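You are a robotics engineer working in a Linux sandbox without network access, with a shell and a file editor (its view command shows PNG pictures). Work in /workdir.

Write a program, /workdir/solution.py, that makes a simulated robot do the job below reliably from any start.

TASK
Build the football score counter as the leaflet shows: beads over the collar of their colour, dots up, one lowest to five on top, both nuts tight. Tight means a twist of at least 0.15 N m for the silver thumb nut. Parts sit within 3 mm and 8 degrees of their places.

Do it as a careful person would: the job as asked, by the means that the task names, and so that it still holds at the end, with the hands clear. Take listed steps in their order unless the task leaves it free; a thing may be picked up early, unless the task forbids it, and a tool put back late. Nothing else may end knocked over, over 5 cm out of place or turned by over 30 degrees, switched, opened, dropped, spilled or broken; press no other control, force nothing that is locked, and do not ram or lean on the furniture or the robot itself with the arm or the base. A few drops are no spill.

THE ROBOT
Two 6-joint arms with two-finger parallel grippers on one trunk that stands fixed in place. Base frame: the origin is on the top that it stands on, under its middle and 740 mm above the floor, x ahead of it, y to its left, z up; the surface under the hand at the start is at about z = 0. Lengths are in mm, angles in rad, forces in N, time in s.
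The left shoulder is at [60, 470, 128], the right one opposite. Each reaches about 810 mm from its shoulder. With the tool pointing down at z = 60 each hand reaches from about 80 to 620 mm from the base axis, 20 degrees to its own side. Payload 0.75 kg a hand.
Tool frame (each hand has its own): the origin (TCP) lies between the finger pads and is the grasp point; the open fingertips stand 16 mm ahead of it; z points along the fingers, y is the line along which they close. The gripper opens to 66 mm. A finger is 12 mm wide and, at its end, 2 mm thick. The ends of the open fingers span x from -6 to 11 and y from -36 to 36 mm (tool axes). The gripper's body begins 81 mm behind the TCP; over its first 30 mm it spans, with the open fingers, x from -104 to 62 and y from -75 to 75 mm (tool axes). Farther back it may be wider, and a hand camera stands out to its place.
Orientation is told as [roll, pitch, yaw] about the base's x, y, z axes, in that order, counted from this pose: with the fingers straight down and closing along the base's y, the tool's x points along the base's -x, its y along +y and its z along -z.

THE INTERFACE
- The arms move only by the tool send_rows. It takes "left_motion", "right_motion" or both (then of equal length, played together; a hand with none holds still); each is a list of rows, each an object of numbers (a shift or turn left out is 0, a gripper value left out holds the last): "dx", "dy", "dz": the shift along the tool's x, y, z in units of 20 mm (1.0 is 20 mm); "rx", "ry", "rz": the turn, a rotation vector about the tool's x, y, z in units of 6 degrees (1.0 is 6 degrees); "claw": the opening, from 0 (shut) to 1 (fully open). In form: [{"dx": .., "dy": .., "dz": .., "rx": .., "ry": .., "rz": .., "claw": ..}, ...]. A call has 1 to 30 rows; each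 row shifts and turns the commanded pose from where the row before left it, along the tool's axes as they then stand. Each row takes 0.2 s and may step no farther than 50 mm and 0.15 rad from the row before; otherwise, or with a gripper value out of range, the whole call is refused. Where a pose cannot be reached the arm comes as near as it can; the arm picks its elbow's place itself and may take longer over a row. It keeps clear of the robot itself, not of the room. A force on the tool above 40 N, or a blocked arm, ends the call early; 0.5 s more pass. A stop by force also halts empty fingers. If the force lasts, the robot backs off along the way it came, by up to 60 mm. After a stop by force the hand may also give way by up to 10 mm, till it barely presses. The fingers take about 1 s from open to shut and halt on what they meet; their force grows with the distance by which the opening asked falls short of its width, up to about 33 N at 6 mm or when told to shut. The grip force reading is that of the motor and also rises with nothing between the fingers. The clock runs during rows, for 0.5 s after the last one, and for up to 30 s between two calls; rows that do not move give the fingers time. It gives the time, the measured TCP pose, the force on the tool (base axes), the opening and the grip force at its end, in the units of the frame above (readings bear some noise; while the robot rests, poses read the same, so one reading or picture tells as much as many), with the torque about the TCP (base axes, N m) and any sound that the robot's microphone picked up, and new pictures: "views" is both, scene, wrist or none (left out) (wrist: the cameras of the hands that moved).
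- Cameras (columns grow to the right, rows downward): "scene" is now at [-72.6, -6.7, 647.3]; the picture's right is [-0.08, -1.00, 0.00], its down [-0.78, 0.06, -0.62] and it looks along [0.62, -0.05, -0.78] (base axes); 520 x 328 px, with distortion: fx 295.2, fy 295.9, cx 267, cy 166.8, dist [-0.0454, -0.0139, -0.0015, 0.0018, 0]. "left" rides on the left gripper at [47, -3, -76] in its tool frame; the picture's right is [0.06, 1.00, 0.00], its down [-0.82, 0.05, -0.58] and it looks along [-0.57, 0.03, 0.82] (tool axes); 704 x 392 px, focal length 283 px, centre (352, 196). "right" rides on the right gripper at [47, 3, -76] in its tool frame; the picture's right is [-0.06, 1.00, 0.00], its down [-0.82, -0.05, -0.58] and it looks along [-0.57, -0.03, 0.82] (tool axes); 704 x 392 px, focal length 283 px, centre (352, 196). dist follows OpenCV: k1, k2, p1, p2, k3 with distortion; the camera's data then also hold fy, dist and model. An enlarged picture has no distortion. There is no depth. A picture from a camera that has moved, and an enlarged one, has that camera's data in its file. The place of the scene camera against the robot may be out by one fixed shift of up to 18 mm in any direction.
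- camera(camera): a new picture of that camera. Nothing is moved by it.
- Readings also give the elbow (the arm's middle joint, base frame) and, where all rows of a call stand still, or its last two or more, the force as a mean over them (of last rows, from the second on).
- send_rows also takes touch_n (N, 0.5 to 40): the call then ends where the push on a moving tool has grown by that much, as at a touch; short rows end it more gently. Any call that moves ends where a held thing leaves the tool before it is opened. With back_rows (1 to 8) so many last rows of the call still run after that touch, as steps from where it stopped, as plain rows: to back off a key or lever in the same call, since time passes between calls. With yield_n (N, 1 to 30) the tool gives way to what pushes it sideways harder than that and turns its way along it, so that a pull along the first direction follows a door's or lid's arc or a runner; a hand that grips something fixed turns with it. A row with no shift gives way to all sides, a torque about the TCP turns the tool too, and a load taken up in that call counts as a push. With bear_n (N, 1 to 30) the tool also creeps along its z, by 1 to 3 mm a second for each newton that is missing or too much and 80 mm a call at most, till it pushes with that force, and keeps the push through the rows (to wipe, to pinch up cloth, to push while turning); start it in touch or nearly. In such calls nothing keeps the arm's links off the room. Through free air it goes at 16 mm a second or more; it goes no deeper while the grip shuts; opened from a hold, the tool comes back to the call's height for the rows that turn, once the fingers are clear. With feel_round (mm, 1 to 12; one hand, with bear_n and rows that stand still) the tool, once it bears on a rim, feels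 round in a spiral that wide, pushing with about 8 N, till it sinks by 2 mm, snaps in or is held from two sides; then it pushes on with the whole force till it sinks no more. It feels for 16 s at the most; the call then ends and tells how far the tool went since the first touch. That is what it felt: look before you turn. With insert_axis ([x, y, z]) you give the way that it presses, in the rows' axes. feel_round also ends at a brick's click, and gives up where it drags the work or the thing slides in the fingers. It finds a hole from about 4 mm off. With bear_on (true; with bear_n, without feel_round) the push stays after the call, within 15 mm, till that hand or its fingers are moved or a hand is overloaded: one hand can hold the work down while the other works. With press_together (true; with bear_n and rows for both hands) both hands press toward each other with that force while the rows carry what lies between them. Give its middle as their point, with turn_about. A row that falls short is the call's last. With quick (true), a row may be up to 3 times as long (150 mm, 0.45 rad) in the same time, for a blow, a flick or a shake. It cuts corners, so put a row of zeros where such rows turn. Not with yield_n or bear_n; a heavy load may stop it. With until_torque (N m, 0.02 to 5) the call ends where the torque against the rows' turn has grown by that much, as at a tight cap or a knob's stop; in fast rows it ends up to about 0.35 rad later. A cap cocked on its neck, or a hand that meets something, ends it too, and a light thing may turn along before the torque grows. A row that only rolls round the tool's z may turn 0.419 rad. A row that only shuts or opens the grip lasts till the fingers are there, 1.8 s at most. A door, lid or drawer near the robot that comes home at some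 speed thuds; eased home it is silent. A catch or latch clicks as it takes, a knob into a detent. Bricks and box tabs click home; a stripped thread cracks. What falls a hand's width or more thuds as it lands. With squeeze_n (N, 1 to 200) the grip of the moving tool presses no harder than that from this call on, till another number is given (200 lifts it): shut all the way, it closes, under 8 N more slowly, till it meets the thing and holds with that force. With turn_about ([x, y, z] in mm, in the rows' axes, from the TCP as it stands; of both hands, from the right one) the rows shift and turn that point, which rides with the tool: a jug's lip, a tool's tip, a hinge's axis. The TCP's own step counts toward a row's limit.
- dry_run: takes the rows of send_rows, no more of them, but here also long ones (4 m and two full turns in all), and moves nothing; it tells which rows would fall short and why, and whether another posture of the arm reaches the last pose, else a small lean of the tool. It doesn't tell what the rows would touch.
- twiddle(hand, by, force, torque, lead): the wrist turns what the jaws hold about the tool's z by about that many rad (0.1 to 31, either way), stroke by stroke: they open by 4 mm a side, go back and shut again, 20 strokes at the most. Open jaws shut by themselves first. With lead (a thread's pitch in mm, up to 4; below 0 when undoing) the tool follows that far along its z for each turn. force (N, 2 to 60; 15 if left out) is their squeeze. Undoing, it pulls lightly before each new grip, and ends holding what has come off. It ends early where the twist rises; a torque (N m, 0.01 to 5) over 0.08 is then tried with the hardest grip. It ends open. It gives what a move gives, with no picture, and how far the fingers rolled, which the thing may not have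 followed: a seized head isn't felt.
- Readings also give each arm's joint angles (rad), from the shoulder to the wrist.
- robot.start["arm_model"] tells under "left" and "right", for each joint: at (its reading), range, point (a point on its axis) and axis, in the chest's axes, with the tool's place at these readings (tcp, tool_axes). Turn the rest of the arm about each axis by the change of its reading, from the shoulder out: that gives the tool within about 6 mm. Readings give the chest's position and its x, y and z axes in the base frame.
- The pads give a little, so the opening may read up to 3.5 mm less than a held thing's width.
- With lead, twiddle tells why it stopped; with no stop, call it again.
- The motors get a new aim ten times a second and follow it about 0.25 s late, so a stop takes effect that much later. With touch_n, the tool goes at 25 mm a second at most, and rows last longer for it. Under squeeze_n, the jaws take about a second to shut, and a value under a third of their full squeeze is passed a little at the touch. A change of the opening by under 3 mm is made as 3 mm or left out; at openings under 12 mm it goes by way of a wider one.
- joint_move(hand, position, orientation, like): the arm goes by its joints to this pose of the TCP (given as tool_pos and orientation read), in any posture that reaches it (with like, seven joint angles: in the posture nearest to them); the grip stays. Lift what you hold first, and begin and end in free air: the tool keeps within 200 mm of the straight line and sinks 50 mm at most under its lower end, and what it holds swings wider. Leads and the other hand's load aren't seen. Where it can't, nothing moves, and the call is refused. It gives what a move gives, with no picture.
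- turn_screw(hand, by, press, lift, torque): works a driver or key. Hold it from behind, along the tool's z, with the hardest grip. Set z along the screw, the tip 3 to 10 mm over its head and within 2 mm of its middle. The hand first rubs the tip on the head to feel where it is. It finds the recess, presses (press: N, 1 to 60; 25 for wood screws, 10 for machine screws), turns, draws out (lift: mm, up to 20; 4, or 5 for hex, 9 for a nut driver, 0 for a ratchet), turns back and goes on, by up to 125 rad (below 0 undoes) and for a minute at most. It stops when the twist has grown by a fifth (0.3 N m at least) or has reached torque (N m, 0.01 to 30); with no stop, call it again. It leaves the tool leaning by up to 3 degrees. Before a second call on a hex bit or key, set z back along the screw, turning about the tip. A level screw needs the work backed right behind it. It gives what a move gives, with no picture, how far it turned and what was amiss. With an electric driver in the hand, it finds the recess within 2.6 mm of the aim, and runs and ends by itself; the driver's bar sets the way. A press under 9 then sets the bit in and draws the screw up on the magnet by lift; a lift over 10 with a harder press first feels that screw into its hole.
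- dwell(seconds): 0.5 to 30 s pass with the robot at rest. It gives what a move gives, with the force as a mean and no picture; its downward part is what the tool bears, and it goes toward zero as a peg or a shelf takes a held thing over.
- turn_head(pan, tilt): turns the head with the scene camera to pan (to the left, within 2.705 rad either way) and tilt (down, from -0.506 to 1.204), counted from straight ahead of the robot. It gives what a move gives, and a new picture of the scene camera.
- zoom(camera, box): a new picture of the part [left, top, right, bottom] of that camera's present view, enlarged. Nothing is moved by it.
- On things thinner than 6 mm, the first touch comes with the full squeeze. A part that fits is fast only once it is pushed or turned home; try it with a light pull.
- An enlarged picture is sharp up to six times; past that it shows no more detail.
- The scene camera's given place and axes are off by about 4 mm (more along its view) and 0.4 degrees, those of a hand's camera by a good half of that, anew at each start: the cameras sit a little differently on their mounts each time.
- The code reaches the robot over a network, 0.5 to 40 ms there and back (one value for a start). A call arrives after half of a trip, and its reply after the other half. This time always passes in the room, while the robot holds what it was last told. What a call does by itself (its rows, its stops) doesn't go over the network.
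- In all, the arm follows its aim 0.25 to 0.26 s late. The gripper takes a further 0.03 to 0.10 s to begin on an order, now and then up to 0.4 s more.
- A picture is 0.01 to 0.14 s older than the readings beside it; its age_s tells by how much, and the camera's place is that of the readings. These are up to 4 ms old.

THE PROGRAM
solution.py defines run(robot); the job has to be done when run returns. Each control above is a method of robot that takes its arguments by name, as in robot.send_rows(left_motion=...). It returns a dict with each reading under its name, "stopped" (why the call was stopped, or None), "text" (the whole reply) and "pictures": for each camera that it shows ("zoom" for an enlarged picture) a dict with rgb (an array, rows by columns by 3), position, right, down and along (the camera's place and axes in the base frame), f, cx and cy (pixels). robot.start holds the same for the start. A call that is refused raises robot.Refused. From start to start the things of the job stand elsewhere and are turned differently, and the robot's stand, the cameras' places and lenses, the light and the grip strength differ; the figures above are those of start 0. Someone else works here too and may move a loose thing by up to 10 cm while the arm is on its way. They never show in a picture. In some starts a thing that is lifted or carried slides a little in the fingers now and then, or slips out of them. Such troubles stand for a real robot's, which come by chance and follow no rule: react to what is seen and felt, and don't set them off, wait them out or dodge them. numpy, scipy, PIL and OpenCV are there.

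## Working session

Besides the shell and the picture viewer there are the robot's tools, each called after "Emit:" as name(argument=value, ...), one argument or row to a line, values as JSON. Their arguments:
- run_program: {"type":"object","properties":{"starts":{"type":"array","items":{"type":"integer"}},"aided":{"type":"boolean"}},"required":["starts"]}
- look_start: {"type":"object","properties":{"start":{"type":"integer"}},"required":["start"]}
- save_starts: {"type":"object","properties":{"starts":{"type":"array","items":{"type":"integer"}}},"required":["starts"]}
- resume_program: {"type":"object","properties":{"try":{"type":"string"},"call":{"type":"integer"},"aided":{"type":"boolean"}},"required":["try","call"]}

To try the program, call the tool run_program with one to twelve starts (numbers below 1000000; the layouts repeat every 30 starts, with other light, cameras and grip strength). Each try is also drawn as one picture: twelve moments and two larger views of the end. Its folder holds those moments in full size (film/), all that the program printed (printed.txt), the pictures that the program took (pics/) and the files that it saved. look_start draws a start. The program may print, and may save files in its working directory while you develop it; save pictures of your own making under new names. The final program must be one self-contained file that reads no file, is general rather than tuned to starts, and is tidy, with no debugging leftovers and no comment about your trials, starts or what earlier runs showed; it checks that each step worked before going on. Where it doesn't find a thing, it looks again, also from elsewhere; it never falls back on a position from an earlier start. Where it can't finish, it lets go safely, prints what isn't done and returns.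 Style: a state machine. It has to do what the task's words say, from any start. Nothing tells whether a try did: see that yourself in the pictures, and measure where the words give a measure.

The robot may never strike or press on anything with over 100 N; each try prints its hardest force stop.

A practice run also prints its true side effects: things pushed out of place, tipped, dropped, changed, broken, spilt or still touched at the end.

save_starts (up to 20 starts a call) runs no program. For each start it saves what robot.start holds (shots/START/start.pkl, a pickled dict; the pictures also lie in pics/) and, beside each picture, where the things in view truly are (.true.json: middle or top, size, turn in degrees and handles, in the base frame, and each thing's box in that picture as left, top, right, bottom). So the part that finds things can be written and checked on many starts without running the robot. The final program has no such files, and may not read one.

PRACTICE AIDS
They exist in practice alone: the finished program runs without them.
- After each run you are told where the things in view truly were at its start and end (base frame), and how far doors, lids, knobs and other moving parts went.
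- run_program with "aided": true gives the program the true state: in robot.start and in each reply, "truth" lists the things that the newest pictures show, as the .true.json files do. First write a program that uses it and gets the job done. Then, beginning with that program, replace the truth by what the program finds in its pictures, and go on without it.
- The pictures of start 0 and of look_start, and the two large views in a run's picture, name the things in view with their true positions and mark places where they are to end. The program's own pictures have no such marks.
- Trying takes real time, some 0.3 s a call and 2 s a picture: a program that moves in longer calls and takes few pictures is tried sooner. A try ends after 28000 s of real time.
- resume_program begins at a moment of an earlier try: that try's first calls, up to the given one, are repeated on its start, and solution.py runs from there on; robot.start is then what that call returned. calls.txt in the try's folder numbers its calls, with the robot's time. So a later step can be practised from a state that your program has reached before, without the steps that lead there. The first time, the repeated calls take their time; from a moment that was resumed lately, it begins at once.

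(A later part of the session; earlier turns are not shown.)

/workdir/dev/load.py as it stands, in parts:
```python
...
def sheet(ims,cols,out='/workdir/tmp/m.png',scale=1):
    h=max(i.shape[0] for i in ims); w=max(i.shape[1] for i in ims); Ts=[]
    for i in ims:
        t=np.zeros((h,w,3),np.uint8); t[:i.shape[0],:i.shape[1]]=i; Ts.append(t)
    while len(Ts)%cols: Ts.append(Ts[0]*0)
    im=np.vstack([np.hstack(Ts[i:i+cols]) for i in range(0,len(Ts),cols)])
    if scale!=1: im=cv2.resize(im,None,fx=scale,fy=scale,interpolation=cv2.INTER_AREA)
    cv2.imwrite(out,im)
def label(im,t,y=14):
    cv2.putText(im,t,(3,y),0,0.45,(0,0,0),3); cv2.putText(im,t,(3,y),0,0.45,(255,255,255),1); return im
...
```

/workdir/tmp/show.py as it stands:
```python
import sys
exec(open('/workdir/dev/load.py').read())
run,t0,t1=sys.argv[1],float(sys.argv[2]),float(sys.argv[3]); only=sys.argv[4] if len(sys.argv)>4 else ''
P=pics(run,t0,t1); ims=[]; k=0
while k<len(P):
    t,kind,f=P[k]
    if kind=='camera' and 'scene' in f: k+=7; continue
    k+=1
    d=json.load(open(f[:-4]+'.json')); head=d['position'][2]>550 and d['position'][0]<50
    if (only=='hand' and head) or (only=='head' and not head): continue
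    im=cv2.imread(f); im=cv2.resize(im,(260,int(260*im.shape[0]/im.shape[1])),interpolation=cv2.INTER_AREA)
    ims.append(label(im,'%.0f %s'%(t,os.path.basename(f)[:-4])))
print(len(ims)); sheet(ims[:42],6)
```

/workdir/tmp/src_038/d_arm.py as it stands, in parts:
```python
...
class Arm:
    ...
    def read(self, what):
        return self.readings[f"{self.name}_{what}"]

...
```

View /workdir/tmp/m.png

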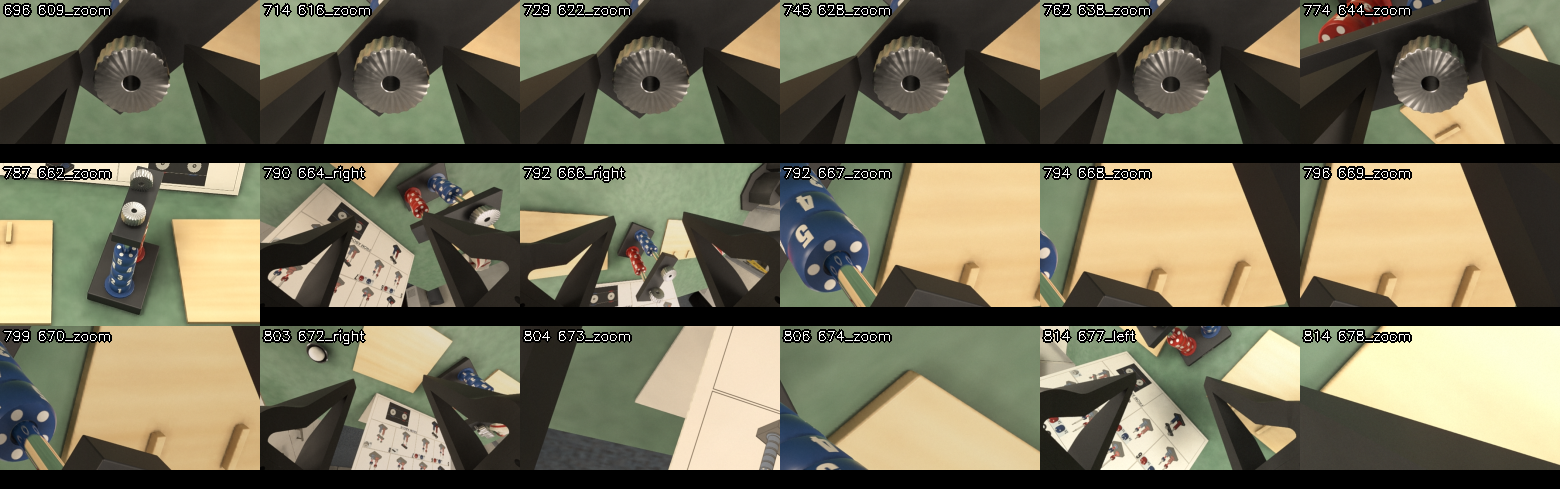

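```bash
cd /workdir && awk '$2>=560 && $2<=660 && $4!="zoom" {printf "%s:%s:%s ", $1, $2, substr($4,1,4)}' runs/038_start425/calls.txt | cut -c1-3000; echo; sed -i 's/(260,int(260\*/(W,int(W*/; s/^P=pics/W=int(os.environ.get("W",260)); P=pics/; s/sheet(ims\[:42\],6)/sheet(ims[:42],1560\/\/W)/' tmp/show.py; W=390 python tmp/show.py 038_start425 575 632
```

```text
484:560.4:join 485:561.1:join 486:562.9:send 487:569.0:send 488:569.7:join 489:570.8:send 490:574.0:send 493:575.0:join 494:575.9:send 495:577.7:send 496:584.2:send 497:585.3:send 498:585.3:came 509:590.3:dry_ 510:596.6:send 512:598.5:send 514:600.4:send 515:601.3:send 516:602.7:send 517:604.4:send 519:612.6:send 520:615.8:send 521:618.3:send 522:619.2:send 523:620.3:send 524:622.4:send 525:624.3:send 526:630.5:send 527:630.5:came 536:635.9:send 538:637.8:send 540:639.5:send 541:640.4:send 542:641.7:send 543:643.4:send 545:645.9:send 546:650.5:send 548:650.6:came 549:652.0:send 550:653.3:send 551:654.1:join 552:654.9:join 553:656.6:send 

9
```

```bash
cd /workdir && awk '$2>=515 && $2<=575 {printf "%s:%s:%s ", $1, $2, substr($4,1,4)}' runs/038_start425/calls.txt | cut -c1-3000; echo; W=390 python tmp/show.py 038_start425 540 632
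```

```text
440:517.6:send 441:517.6:came 442:517.7:came 443:517.8:dry_ 444:519.4:send 445:520.7:send 446:521.5:join 447:522.2:join 448:523.0:join 449:523.8:join 450:525.3:send 451:526.8:send 452:527.7:send 453:528.9:send 454:530.4:send 455:530.4:dry_ 456:535.3:send 457:535.3:came 458:535.4:zoom 459:535.4:zoom 460:535.4:zoom 461:535.4:zoom 462:535.5:zoom 463:535.5:zoom 464:535.7:zoom 465:535.9:zoom 466:536.0:zoom 467:538.2:dry_ 468:540.3:send 469:540.3:zoom 470:542.2:send 471:542.2:zoom 472:543.9:send 473:545.2:send 474:546.9:send 475:547.0:zoom 476:549.4:send 477:555.4:send 478:555.4:zoom 479:555.5:came 480:556.7:send 481:558.0:send 482:558.8:join 483:559.6:join 484:560.4:join 485:561.1:join 486:562.9:send 487:569.0:send 488:569.7:join 489:570.8:send 490:574.0:send 491:574.0:zoom 492:574.1:zoom 493:575.0:join 

16
```

View /workdir/tmp/m.png

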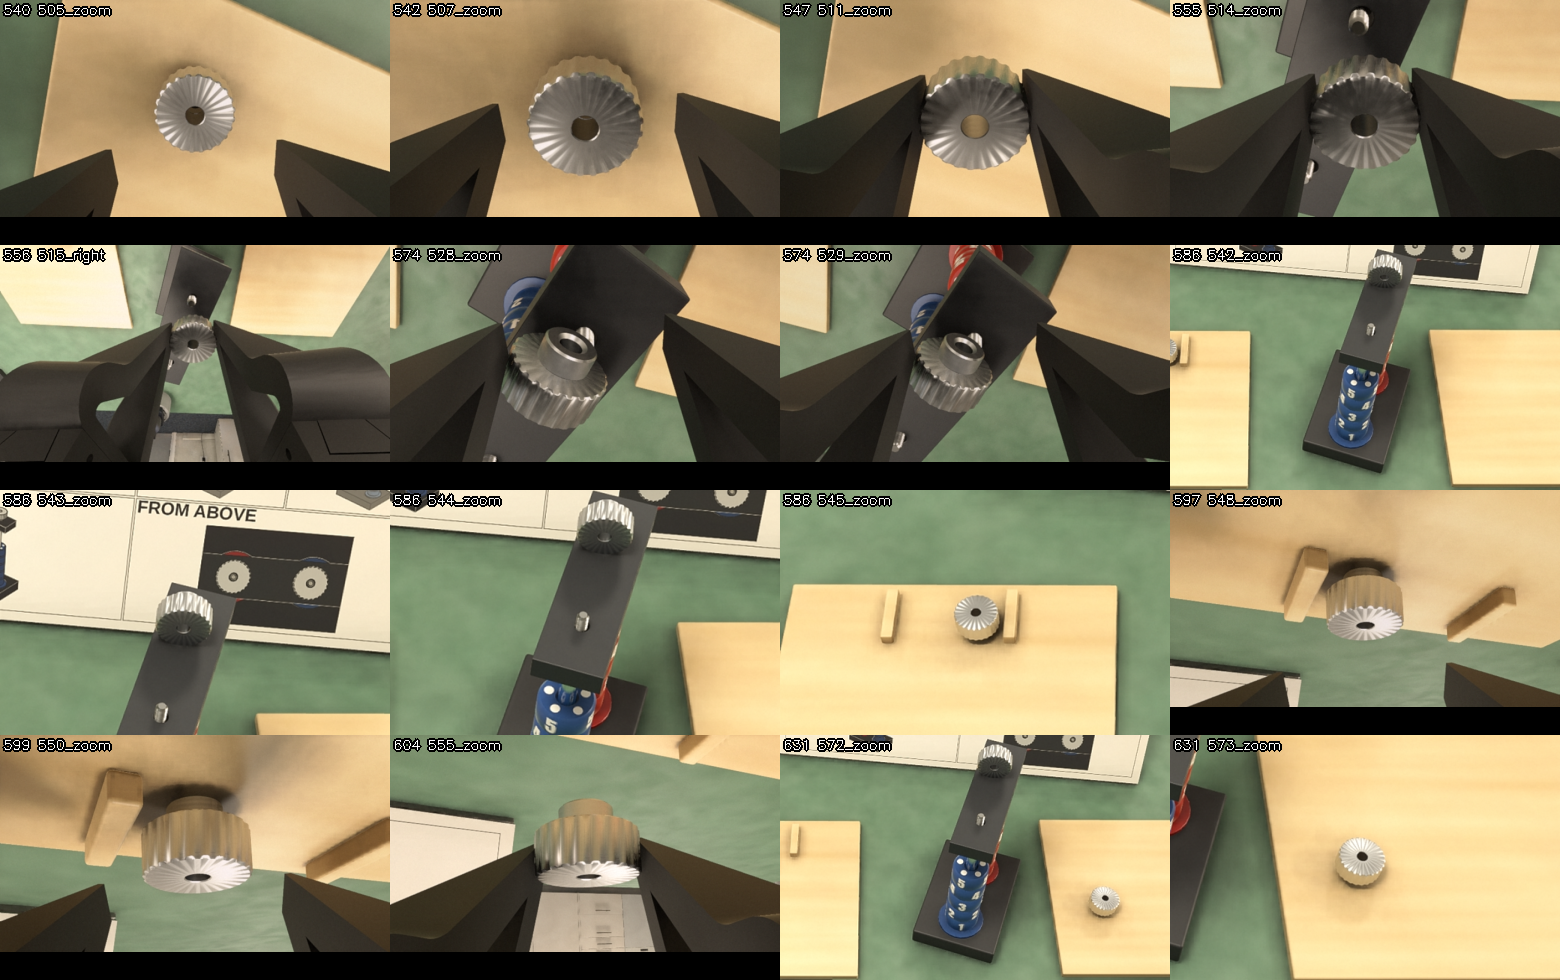

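```bash
cd /workdir && for f in runs/03[12]*/log.txt runs/029*/log.txt runs/028*/log.txt runs/037*/log.txt; do awk -v f=${f:5:12} '/  over /{o=$0} /  settle/{s=$0} /  set /{a=$0; n=0; w=1; o2=s} /  turned/{b=$0} w&&/nut z|TROUBLE/{gsub(/  +/," ",a);gsub(/  +/," ",b);gsub(/  +/," ",o2); print f, substr(o2,8), a, b, substr($0,1,$1=="nut"?14:70); w=0}' $f; done | sed 's/\[ /[/g' | cut -c1-210
```

```text
031_start134  0 True [0.15 0.2 0.04]  set [-0.09 -0.68 -2.37] [2.6, -4.6, 12.1]  turned [0.67 -0.73 -3.26] [2.6, -3.4, 5.0]   nut z 193.30
031_start134  2 True [-0.08 0.31 -0.2 ]  set [-0.04 0.45 -1.64] [9.1, -17.2, 5.5]  turned [-0.64 0.77 -1.58] [1.7, -2.9, -7.9]   nut z 193.20
031_start135  5 False [-0.42 -0.57 -1.04]  set [-0.2 0.51 -1.68] [13.6, -20.2, 8.3]  turned [0.36 2.45 -2.02] [10.5, -12.5, 6.9]   nut z 192.70
031_start135  2 True [-0.19 -0.32 0.2 ]  set [-0.35 0.1 -2.2 ] [11.2, 18.1, 6.4]  turned [-0.73 -2.84 -1.46] [-1.7, -2.5, -9.1]   nut z 193.30
031_start136  3 True [-0.14 0.3 0.75]  set [-0.19 0.34 -2.24] [10.2, -16.4, 5.2]  turned [-1.04 0.56 -2.43] [0.5, 1.0, -9.3]   nut z 193.44
031_start136  2 True [-0.32 -0.23 0.36]  set [0.05 -0.1 -2.48] [5.4, -7.9, 15.0]  turned [-0.8 0.16 -3.17] [-0.2, -1.9, 9.2]   nut z 193.08
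031_start137  0 True [-0.08 0.4 0.64]  set [0.14 0.03 -1.72] [9.7, -16.6, 6.5]  turned [0.45 0.02 -2.23] [9.3, -18.4, 5.5]   nut z 194.32
031_start137  0 True [0.3 -0.03 -0.17]  set [0.53 0.06 -2.25] [3.4, -5.0, 10.5]  turned [0.92 0.11 -3.34] [2.6, -7.8, 9.8]   nut z 193.88
031_start142  3 True [-0.4 -0.11 0.5 ]  set [-0.07 -0.14 -2.07] [10.4, 15.7, 6.6]  turned [0.25 -0.88 -2.76] [1.2, 3.2, -8.1]   nut z 194.08
031_start142  2 True [-0.15 -0.27 0.1 ]  set [0.21 0.28 -1.98] [14.4, 19.4, 8.6]  turned [0.24 -2.33 -2.39] [4.6, 5.1, -4.3]   nut z 193.81
031_start144  2 True [-0.02 0.17 -0.11]  set [-0.52 -0.03 -1.5 ] [11.0, 23.1, 6.9]  turned [-2.28 -1.06 -1.06] [-4.9, -8.6, -14.8]   nut z 193.89
031_start144  2 True [-0.21 -0.35 0.15]  set [-0.3 -0.17 -1.67] [10.3, 17.7, 5.8]  turned [-1.38 -1.11 -1.69] [0.1, 2.0, -7.8]   nut z 193.70
031_start145  2 True [-0.27 0.12 -0.25]  set [0.11 -0.48 -2.52] [10.0, -16.3, 5.5]  turned [-1.8 1.2 -2.51] [8.3, -12.8, 0.2]   nut z 192.87
031_start145  3 True [0.29 0.25 0.55]  set [0.55 0.25 -2.96] [7.7, -15.5, 5.6]  turned [-0.55 0.01 -3.39] [6.3, -10.3, -2.1]   nut z 193.01
031_start146  3 True [-0.09 -0.27 -0.17]  set [0.21 0.72 -2.07] [10.2, -19.7, 7.0]  turned [-0.5 0.89 -2.75] [2.8, -7.6, -6.6]   nut z 193.77
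031_start146  2 True [-0.15 -0.29 -0.13]  set [-1.13 0.02 -2.83] [7.6, 14.1, 0.9]  turned [-1.64 -1.51 -3.12] [-0.1, -0.1, -8.4]   nut z 192.90
031_start147  2 True [0.17 0.21 -0.16]  set [-0.03 0.12 -2.46] [7.2, -14.2, 4.0]  turned [-0.74 0.08 -2.96] [8.1, -13.4, 1.1]   nut z 193.54
031_start147  2 True [-0.32 -0.13 -0.93]  set [0.53 0.59 -2.17] [5.3, -8.2, 12.6]  turned [0.47 0.11 -3.44] [1.3, 0.3, 0.9]   nut z 193.20
031_start148  0 True [-0.28 -0.14 -0.09]  set [0.42 0.3 -0.91] [13.2, -17.2, 7.9]  turned [0.74 1.41 -1.27] [-1.9, 4.7, -12.0]   nut z 195.19
031_start148  5 True [-0.31 -0.05 0.08]  set [0.34 0.22 -0.43] [4.8, -11.8, 1.4]  turned [-0.04 2.3 -1.04] [0.0, -1.3, -5.4]   nut z 195.25
031_start149  2 True [0.18 0.21 -0.44]  set [-0.11 0.17 -1.55] [10.2, -16.2, 8.0]  turned [-1.25 0.74 -1.25] [10.8, -12.9, 3.7]   nut z 194.72
031_start149  2 True [0.12 0.09 -0.73]  set [0.1 -0.2 -0.8] [11.7, -21.1, 9.1]  turned [-1.56 -0.5 -0.86] [5.9, -14.2, 1.5]   nut z 195.32
031_start160  3 True [0.05 -0.29 0.04]  set [0.01 -0.27 -2.33] [11.3, 19.0, 7.8]  turned [0.06 -0.76 -2.51] [2.1, 5.6, -5.6]   nut z 193.51
031_start160  2 True [0.05 -0.37 0.05]  set [0.3 -0.03 -2.62] [8.0, 17.3, 4.4]  turned [-1.01 -0.76 -2.8 ] [2.9, 7.9, -4.7]   nut z 193.39
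032_start302  2 True [0.01 -0.11 -0.36]  set [0.05 -0.05 -1.55] [11.7, -20.9, 9.2]  turned [-0.09 1. -1.82] [2.2, -3.6, -4.9]   nut z 194.64
032_start302  3 True [-0. 0.24 0.21]  set [-0.03 0.31 -1.43] [7.9, -18.3, 7.6]  turned [0.07 0.84 -1.5 ] [2.6, -8.0, -3.4]   nut z 194.88
032_start303  1 True [0.16 -0.45 -0.86]  set [-0.19 0.18 -1.74] [4.7, -5.4, 13.3]  turned [0.06 0.36 -2.61] [-0.6, 0.6, 3.5]   nut z 194.35
032_start303  1 True [0.24 -0.11 -0.68]  set [-0.37 0.23 -0.85] [4.6, -8.4, 17.1]  turned [0.16 0.03 -1.53] [-2.6, 3.4, 0.3]   nut z 194.66
032_start308  4 True [0.4 0.1 -0.24]  set [-0.42 -0.29 -2.69] [9.3, 20.9, 6.7]  turned [-2.52 -1.44 -3.19] [-3.4, -8.2, -13.5]   nut z 193.09
032_start308  3 True [-0.17 0.16 0.16]  set [-0.35 0.22 0.19] [8.2, -17.7, 8.0]  turned [-0.28 2.58 -0.44] [2.0, 0.1, -8.0]   nut z 194.96
032_start309  2 True [0.33 -0.24 0.2 ]  set [-0.03 0.21 -0.28] [9.7, -20.2, 9.4]  turned [-1.47 1.64 -0.75] [1.4, -2.8, -8.3]   nut z 195.75
032_start309  4 True [-0.06 0.49 -0.67]  set [-0.05 0.15 -2.54] [14.3, 22.8, 7.6]  turned [-1.79 -0.5 -3.14] [7.2, 11.8, -0.8]   nut z 193.16
032_start312  2 True [0.28 0.14 0.25]  set [-0.2 -0.12 -2.26] [1.0, 2.6, 5.2]  turned [0.21 -0.21 -3.84] [1.9, 4.7, 5.2]   nut z 192.88
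032_start312  3 True [0.13 0.33 -0.02]  set [0.05 0.61 -2.38] [9.0, -20.8, 7.6]  turned [-1.93 2.37 -2.58] [-2.7, 5.0, -9.6]   nut z 193.69
032_start313  1 True [0.05 -0.25 -0.73]  set [0.23 0.1 -2.67] [2.7, -4.7, 7.4]  turned [-0.44 1.85 -3.87] [1.2, -3.3, 10.2]   nut z 193.19
032_start313  2 True [-0.27 0.06 0.27]  set [0.15 0.28 -1.16] [8.0, -18.1, 6.1]  turned [-0.47 0.63 -3.52] [3.3, -7.6, -4.8]   nut z 193.02
032_start318  0 True [-0.19 0.23 -0.95]  set [-0.22 0.45 -0.78] [10.0, -18.8, 7.7]  turned [-1.03 1.82 -1.24] [2.5, -3.3, -5.2]   nut z 194.98
032_start318  2 True [-0.21 0.01 -0.58]  set [-0.5 0.27 -2.29] [5.7, 14.2, 17.2]  turned [-0.54 0.04 -3.66] [-2.7, -2.4, 1.0]   nut z 193.88
032_start319  2 True [0.23 0.11 0.32]  set [-0.35 0.33 -1.11] [2.0, -6.5, 15.5]  turned [-0.74 0.19 -2.13] [1.2, -4.2, 10.5]   nut z 194.46
032_start319  2 True [-0.04 0.46 0.1 ]  set [-0.3 0.21 -1.24] [7.6, -16.4, 5.8]  turned [-0.25 2.06 -1.51] [0.6, -1.8, -9.0]   nut z 194.31
032_start320  2 True [-0.2 -0.02 -0.2 ]  set [-0.25 0.31 -0.89] [11.9, -19.4, 7.8]  turned [-0.24 1.48 -1.47] [8.4, -10.4, 1.9]   nut z 194.91
032_start320  2 True [-0.22 0.09 -0.15]  set [-0.39 0.35 -1.31] [9.9, 19.2, 8.0]  turned [-0.98 0.01 -1.8 ] [8.2, 13.9, 2.4]   nut z 193.92
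032_start321  2 True [-0.36 0.15 -0.39]  set [-0.2 -0.04 -2. ] [8.5, 15.3, 6.7]  turned [-0.01 -0.94 -2.46] [0.6, 1.6, -7.3]   nut z 193.82
032_start321  5 False [0.65 -0.23 0.27]  set [-0.25 -0.19 -2.54] [14.8, 18.9, 8.3]  turned [-0.09 -0.84 -3.02] [11.0, 14.2, 0.2]   nut z 193.61
032_start323  2 True [-0.25 -0.02 -0.19]  set [0.35 0.61 -1.92] [10.0, -18.4, 5.1]  turned [-0.63 2.57 -2.02] [-1.5, 2.9, -12.5]   nut z 193.92
032_start323  1 True [0.17 -0.25 -0.42]  set [-0.25 1.19 -2.18] [3.0, -7.7, 15.2]  turned [1.11 1.84 -3.07] [0.5, 0.6, 2.7]   nut z 193.93
029_start101  1 True [0.21 0.26 -0.9 ]  set [-0.68 -0.19 -1.27] [9.5, 20.8, 7.5]  turned [-0.75 -1.14 -1.44] [1.8, 4.4, -5.7]   nut z 193.69
029_start101  2 True [-0.18 -0.39 0.57]  set [-0.18 0.2 -1.28] [0.2, -1.3, 7.1]  turned [0.69 -0.43 -2.17] [1.5, 0.9, 3.1]   nut z 194.59
029_start103  2 True [-0.12 0. 0.03]  set [0.02 0.46 -2.46] [1.6, -2.7, 10.1]  turned [-0.71 0.21 -3.55] [1.2, -4.3, 9.4]   nut z 193.23
029_start103  2 True [0.11 0.06 -0.4 ]  set [-0.19 0.42 -2.28] [10.2, -17.5, 5.6]  turned [-1.19 0. -2.88] [9.3, -15.9, 5.5]   nut z 193.48
029_start109  0 True [-0.18 -0.11 -0.4 ]  set [-0.55 -0.24 -1.43] [7.7, -14.8, 6.0]  turned [-0.15 1.04 -1.91] [5.4, -8.9, -1.1]   nut z 194.26
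029_start109  3 True [-0.13 -0.32 -0.19]  set [-0.12 0.16 -1.25] [5.6, -12.6, 6.1]  turned [-1.12 1.7 -1.83] [1.4, -5.7, 0.4]   nut z 194.44
029_start110  1 True [-0.27 0.31 -0.06]  set [-0.5 0.41 -2.19] [11.2, 20.3, 6.9]  turned [-0.89 -1.42 -2.53] [-5.3, -8.4, -17.9]   nut z 194.08
029_start110  2 True [-0.03 0.24 -0.46]  set [-0.27 0.59 -1.46] [10.2, -19.9, 7.5]  turned [0.43 1.32 -2. ] [6.4, -13.1, 2.7]   nut z 194.05
029_start111  4 True [0.09 0.08 0.33]  set [-0.59 -0. -1.72] [6.0, 8.4, 16.1]  turned [-0.12 -0.38 -2.73] [-1.7, -2.2, 0.8]   nut z 194.09
029_start111  5 False [0.35 -0.42 -0.08]  set [-0.6 -0.25 -1.7 ] [12.2, 17.4, 7.6]  turned [0.66 -2.7 -2.11] [5.2, 6.4, -4.2]   nut z 194.02
029_start113  2 True [0.14 0.21 0.28]  set [0.3 0.31 -1.48] [10.0, -20.7, 6.7]  turned [-1.05 2.23 -0.69] [2.1, -3.6, -4.6]   nut z 193.87
029_start96/  0 True [0.33 -0.15 -0.87]  set [-0.11 -0.05 -0.58] [8.3, -17.8, 7.0]  turned [-0.14 0.82 -1.08] [-3.2, 4.1, -11.6]   nut z 195.02
029_start96/  2 True [0.24 0.19 -0.03]  set [-0.33 0.11 1.57] [5.1, -12.9, 7.7]  turned [-1.63 1.31 1.75] [1.8, -5.1, 1.4] TROUBLE 746 RUN_DOWN a thumb nut the nut is not on its rod
029_start96/  3 True [0.1 -0.05 -0.6 ]  set [0.05 0.15 -1.29] [3.3, -7.0, 15.9]  turned [-0.24 0.38 -1.96] [0.0, 1.1, 5.0]   nut z 195.18
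029_start97/  3 True [-0.24 0.22 -0.19]  set [0.21 0.82 -2.82] [9.6, -22.1, 6.4]  turned [-1.65 2.56 -2.92] [-2.6, 7.2, -15.2]   nut z 193.32
029_start97/  2 True [0.19 0.06 -0.55]  set [-0.4 -0.33 -1.87] [1.0, 1.1, 5.0]  turned [0.36 -0.54 -4.27] [-0.6, -3.2, 1.8]   nut z 192.38
029_start98/  5 True [-0.03 -0.28 -0.78]  set [-0.68 -0.62 -1.55] [3.1, 7.2, -1.3]  turned [-0.87 -2.69 -1.61] [0.2, -0.5, -8.8]   nut z 193.23
029_start98/  2 True [0.24 -0.29 0.62]  set [0.23 0.22 -0.97] [0.2, 0.4, 9.0]  turned [-0.6 0.7 -1.94] [-1.1, 4.4, 1.6]   nut z 195.22
029_start99/  2 True [0.05 0.06 -0.43]  set [-0.23 0.11 -2.78] [7.0, 10.0, 16.7]  turned [-0.34 -0.53 -3.55] [1.4, 3.0, 7.8]   nut z 192.97
029_start99/  2 True [0.41 -0.21 -0.58]  set [-1.03 -0.09 -2.12] [12.1, 21.9, 7.3]  turned [-3.11 -1.39 -3.52] [6.7, 16.5, 2.8]   nut z 192.56
028_start1/l  3 True [-0.05 0.25 -0.03]  set [-0.27 0.06 -2.24] [2.7, -6.0, 14.7]  turned [-0.47 0.35 -3.28] [3.5, -6.9, 13.5]   nut z 193.63
028_start1/l  2 True [0.15 0.02 0.2 ]  set [0.37 0.22 -2.56] [3.3, -7.2, 10.6]  turned [-0.49 0.73 -4.03] [0.7, -3.5, 8.1]   nut z 193.66
028_start18/  5 True [-0.08 -0.34 0.08]  set [0.28 -0.03 -1.43] [14.6, -18.8, 7.9]  turned [-1.41 1.51 -1.45] [-6.4, 7.4, -15.4]   nut z 194.62
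028_start18/  2 True [0.05 0.28 0.3 ]  set [0.2 -0.01 -0.57] [12.6, -20.6, 8.6]  turned [-0.67 0.53 0.23] [4.7, -9.1, -1.7]   nut z 195.37
028_start19/  2 True [-0.22 0.05 0.48]  set [-0.31 0.33 -2.08] [2.1, -6.1, 15.2]  turned [-0.65 0.27 -3.37] [0.4, -2.4, 9.4]   nut z 193.81
028_start19/  3 True [-0.24 0.02 -0.4 ]  set [-0.32 0.22 -1.38] [1.7, -5.4, 15.6]  turned [-0.69 -0.49 -2.38] [3.7, -6.9, 13.0]   nut z 194.07
028_start3/l  1 True [0.34 -0.26 -0.55]  set [-0.1 0.26 -1.44] [4.6, -5.9, 14.8]  turned [-1.03 0.66 -2.4 ] [-0.2, -0.8, 8.0]   nut z 194.22
028_start3/l  1 True [0.01 -0.12 -0.97]  set [-0.41 0.15 -0.94] [6.2, -9.5, 16.9]  turned [-0.59 0.49 -1.86] [0.3, -1.7, 5.8]   nut z 194.65
028_start34/  0 True [-0.44 0.1 -0.92]  set [-0.57 0.28 -2.58] [0.6, 3.0, 10.1]  turned [-0.26 0.04 -3.54] [0.4, -1.5, 2.7]   nut z 193.21
028_start34/  3 True [-0.07 -0.08 -0.06]  set [-0.8 0.38 -2.07] [9.1, 20.8, 6.1]  turned [-0.79 -0.08 -2.37] [3.3, 6.5, -5.6]   nut z 193.42
028_start5/l  2 True [-0.2 -0.22 0.6 ]  set [-0.17 0.35 -1.92] [8.0, 12.2, 3.2]  turned [0.05 -0.18 -2.67] [2.7, 6.8, -4.5]   nut z 193.57
028_start5/l  1 True [0.1 0.25 -0.38]  set [-1.07 0.18 -2.08] [4.1, 6.4, 14.2]  turned [-1.19 0.55 -3.28] [-3.8, -3.9, 1.3]   nut z 193.41
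028_start62/  2 True [0.36 -0.29 0.38]  set [0.87 1.02 -1.27] [5.5, -11.7, 16.8]  turned [1.72 1.69 -2.19] [1.8, -0.7, 6.7]   nut z 195.26
028_start62/  2 True [-0.34 -0.06 0.05]  set [0.47 1.06 -1.05] [12.0, -19.8, 6.2]  turned [0.73 2.85 -1.37] [4.2, -6.1, -4.1]   nut z 195.01
037_start306  0 True [-0.23 0.19 0.8 ]  set [0.54 -0.02 -0.94] [9.8, -16.9, 8.3]  turned [1.19 1.11 -1.24] [5.9, -9.9, -2.3]   nut z 195.13
037_start306  2 True [-0.24 -0.33 -0.38]  set [0.07 -0.16 -0.89] [1.1, -4.4, 11.2]  turned [0.35 -0.05 -2.03] [0.9, 0.9, 3.9]   nut z 195.13
```

```bash
cd /workdir && awk '$2>=560 && $2<=1000 && $4!="zoom" {printf "%d%s ", $2, substr($4,1,1)}' runs/038_start429/calls.txt | cut -c1-3000; echo
```

```text
560j 561j 562s 569s 569j 570s 574s 574j 575j 576j 577j 578j 580s 586s 587j 588s 591s 592j 593j 593j 594j 595j 597s 604s 605j 606s 609s 610j 611j 611j 614s 620s 621j 622s 625s 626j 627j 627j 629s 636s 636j 638s 641s 642j 643j 643j 645s 653s 654j 655s 658s 659j 660j 661j 661j 662j 664s 667s 668j 669s 669s 671j 671j 672j 673s 675s 675s 676s 677s 678s 679s 680s 681s 682s 683s 684s 685s 686s 687s 688s 689s 690s 691s 692s 692s 693s 694s 695s 696j 697s 699s 700j 700j 701j 703s 710s 710j 711s 715s 715j 716j 717j 719s 725s 726j 727s 730s 732s 739s 739j 741s 744s 745j 745j 746j 748s 751s 752j 753s 754s 755s 757s 757s 758s 759s 760s 761s 762s 763s 764s 765s 766s 767s 768s 769s 770s 770s 771s 772s 773s 774s 775s 776s 777s 778j 779s 781s 782j 783j 783j 785s 792s 793j 794s 795s 796j 797j 798j 798j 799j 800s 802s 803s 804s 805s 805s 806s 807s 808s 809s 810s 811s 812s 813s 814s 815s 816s 817s 818s 819s 820s 821s 822s 822s 823j 824s 825s 827j 827s 829s 835s 835c 852s 854s 856s 857s 858s 860s 870s 871s 874s 875s 876s 878s 880s 887s 888s 888c 894d 900s 902s 904s 905s 906s 908s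 910d 915s 918s 919s 921s 923s 926s 926c 932s 934s 935s 936s 938s 939s 942s 945s 946c 947s 948s 949j 950j 951j 952j 952j 953j 955s 960s 961j 962s 965s 967s 975s 976j 977s 980s 983s 990s 991j 992s 995s 996j 997j 998j 
```

View /workdir/runs/038_start429/film.png

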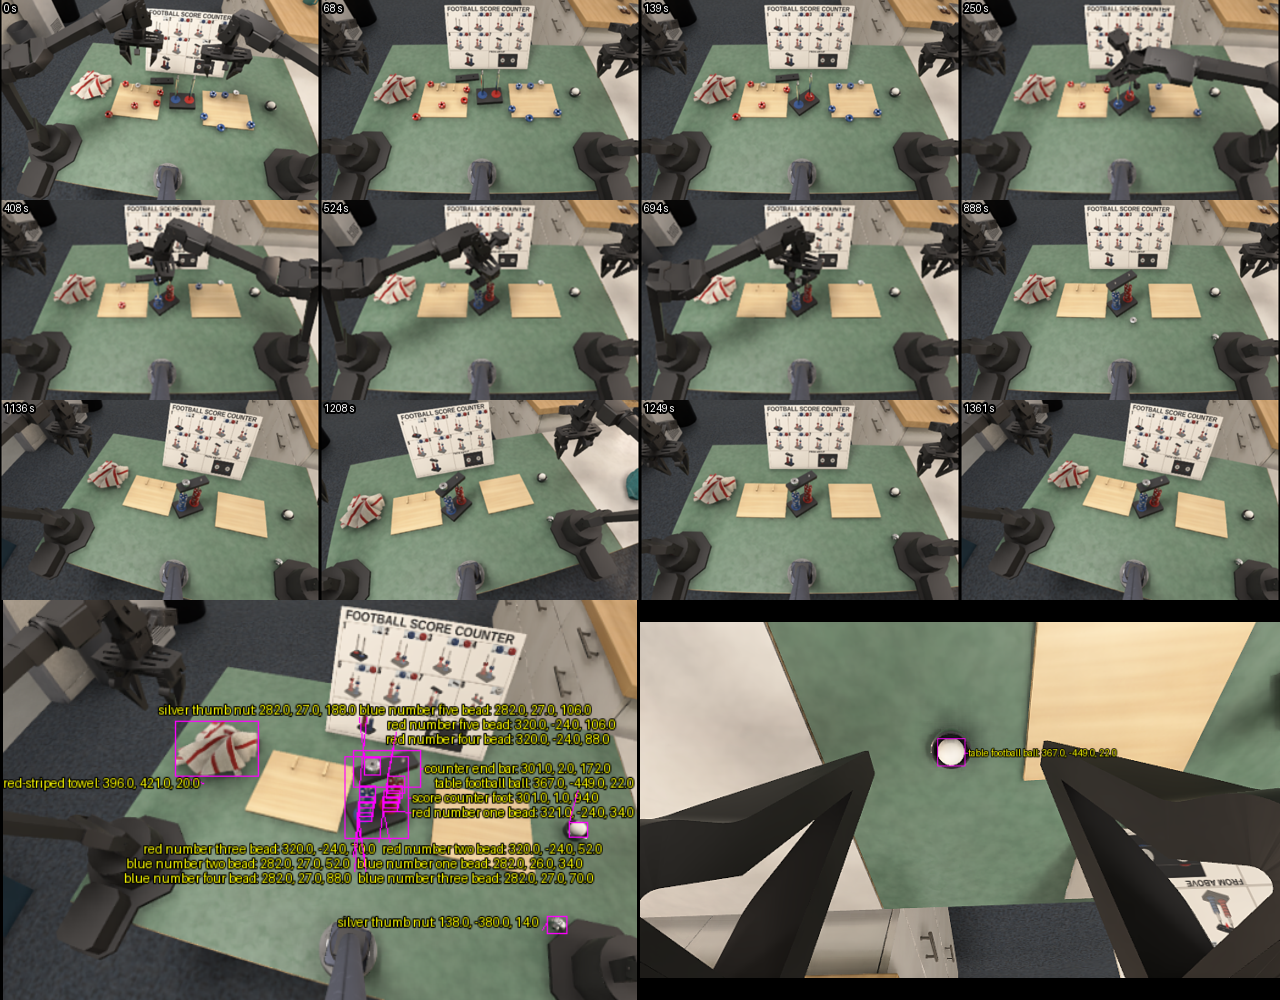

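```bash
cd /workdir && awk '$2>=495 && $2<=562 && $4!="zoom" {printf "%s:%.1f%s ", $1, $2, substr($4,1,1)}' runs/038_start429/calls.txt | cut -c1-3000; echo;  W=312 python tmp/show.py 038_start429 515 836
```

```text
407:497.1s 408:497.1c 417:501.8s 418:501.8c 419:503.7s 420:503.7c 421:505.5s 422:506.4s 423:507.8s 424:509.5s 425:509.5c 426:511.9s 427:514.1s 428:514.1c 429:514.2c 430:515.6s 431:517.0s 432:517.7j 433:518.5j 434:519.3j 435:520.1j 436:521.6s 437:523.1s 438:524.1s 439:525.2s 440:526.7s 441:530.9s 442:530.9c 452:537.0s 454:539.0s 456:540.7s 457:541.6s 458:542.9s 459:544.7s 461:547.2s 462:552.1s 464:552.3c 465:553.5s 466:554.8s 467:555.6j 468:556.4j 469:557.2j 470:558.0j 471:558.8j 472:559.5j 473:560.3j 474:561.1j 

27
```

View /workdir/tmp/m.png

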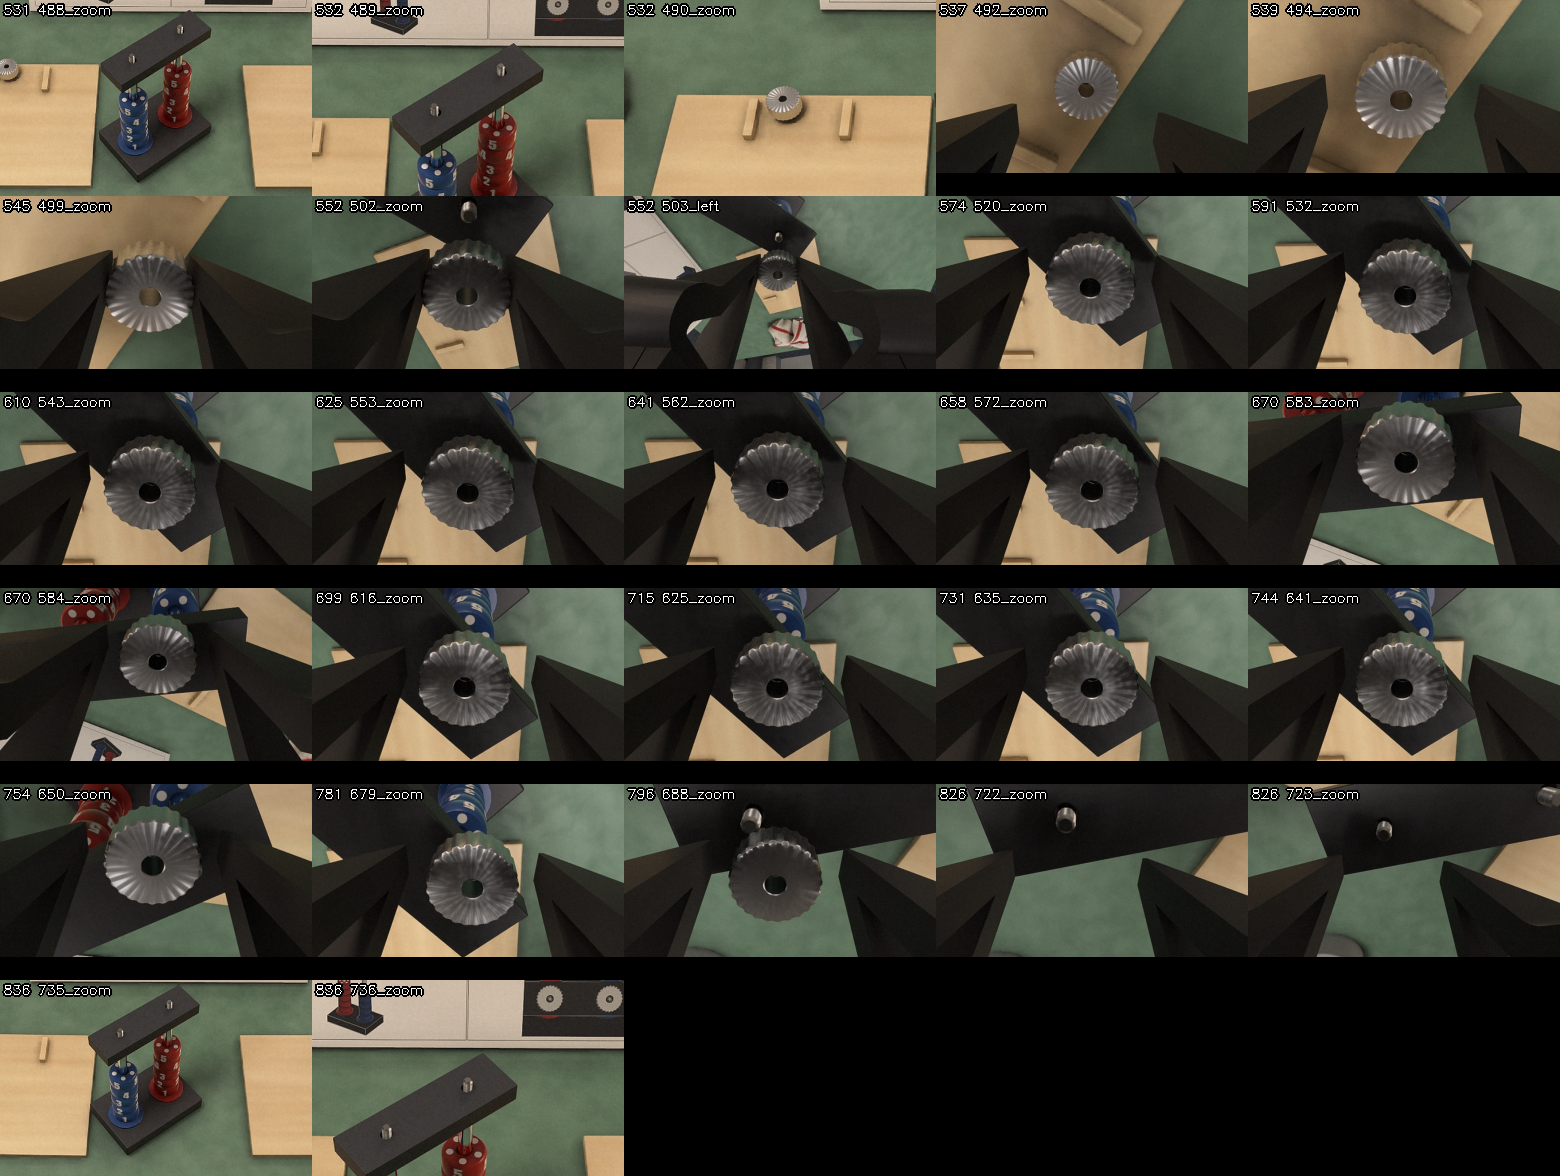

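```bash
cd /workdir && python - <<'EOF'
exec(open('/workdir/dev/load.py').read())
D='runs/038_start429/pics/'
ims=[]
for n in ('503_left','520_zoom','572_zoom','583_zoom','616_zoom','679_zoom'):
    im=cv2.imread(D+n+'.png'); im=(255*(im/255.)**0.55).astype(np.uint8); ims.append(label(im,n))
    print(n, np.array(json.load(open(D+n+'.json'))['position']))
sheet(ims,2)
EOF
```

```text
503_left [276.6 -11.5 300.5]
520_zoom [286.1 -28.  285.1]
572_zoom [286.  -29.  285.5]
583_zoom [239.6  -8.5 281.9]
616_zoom [272.7 -32.  285.7]
679_zoom [269.3 -32.3 286.2]
```

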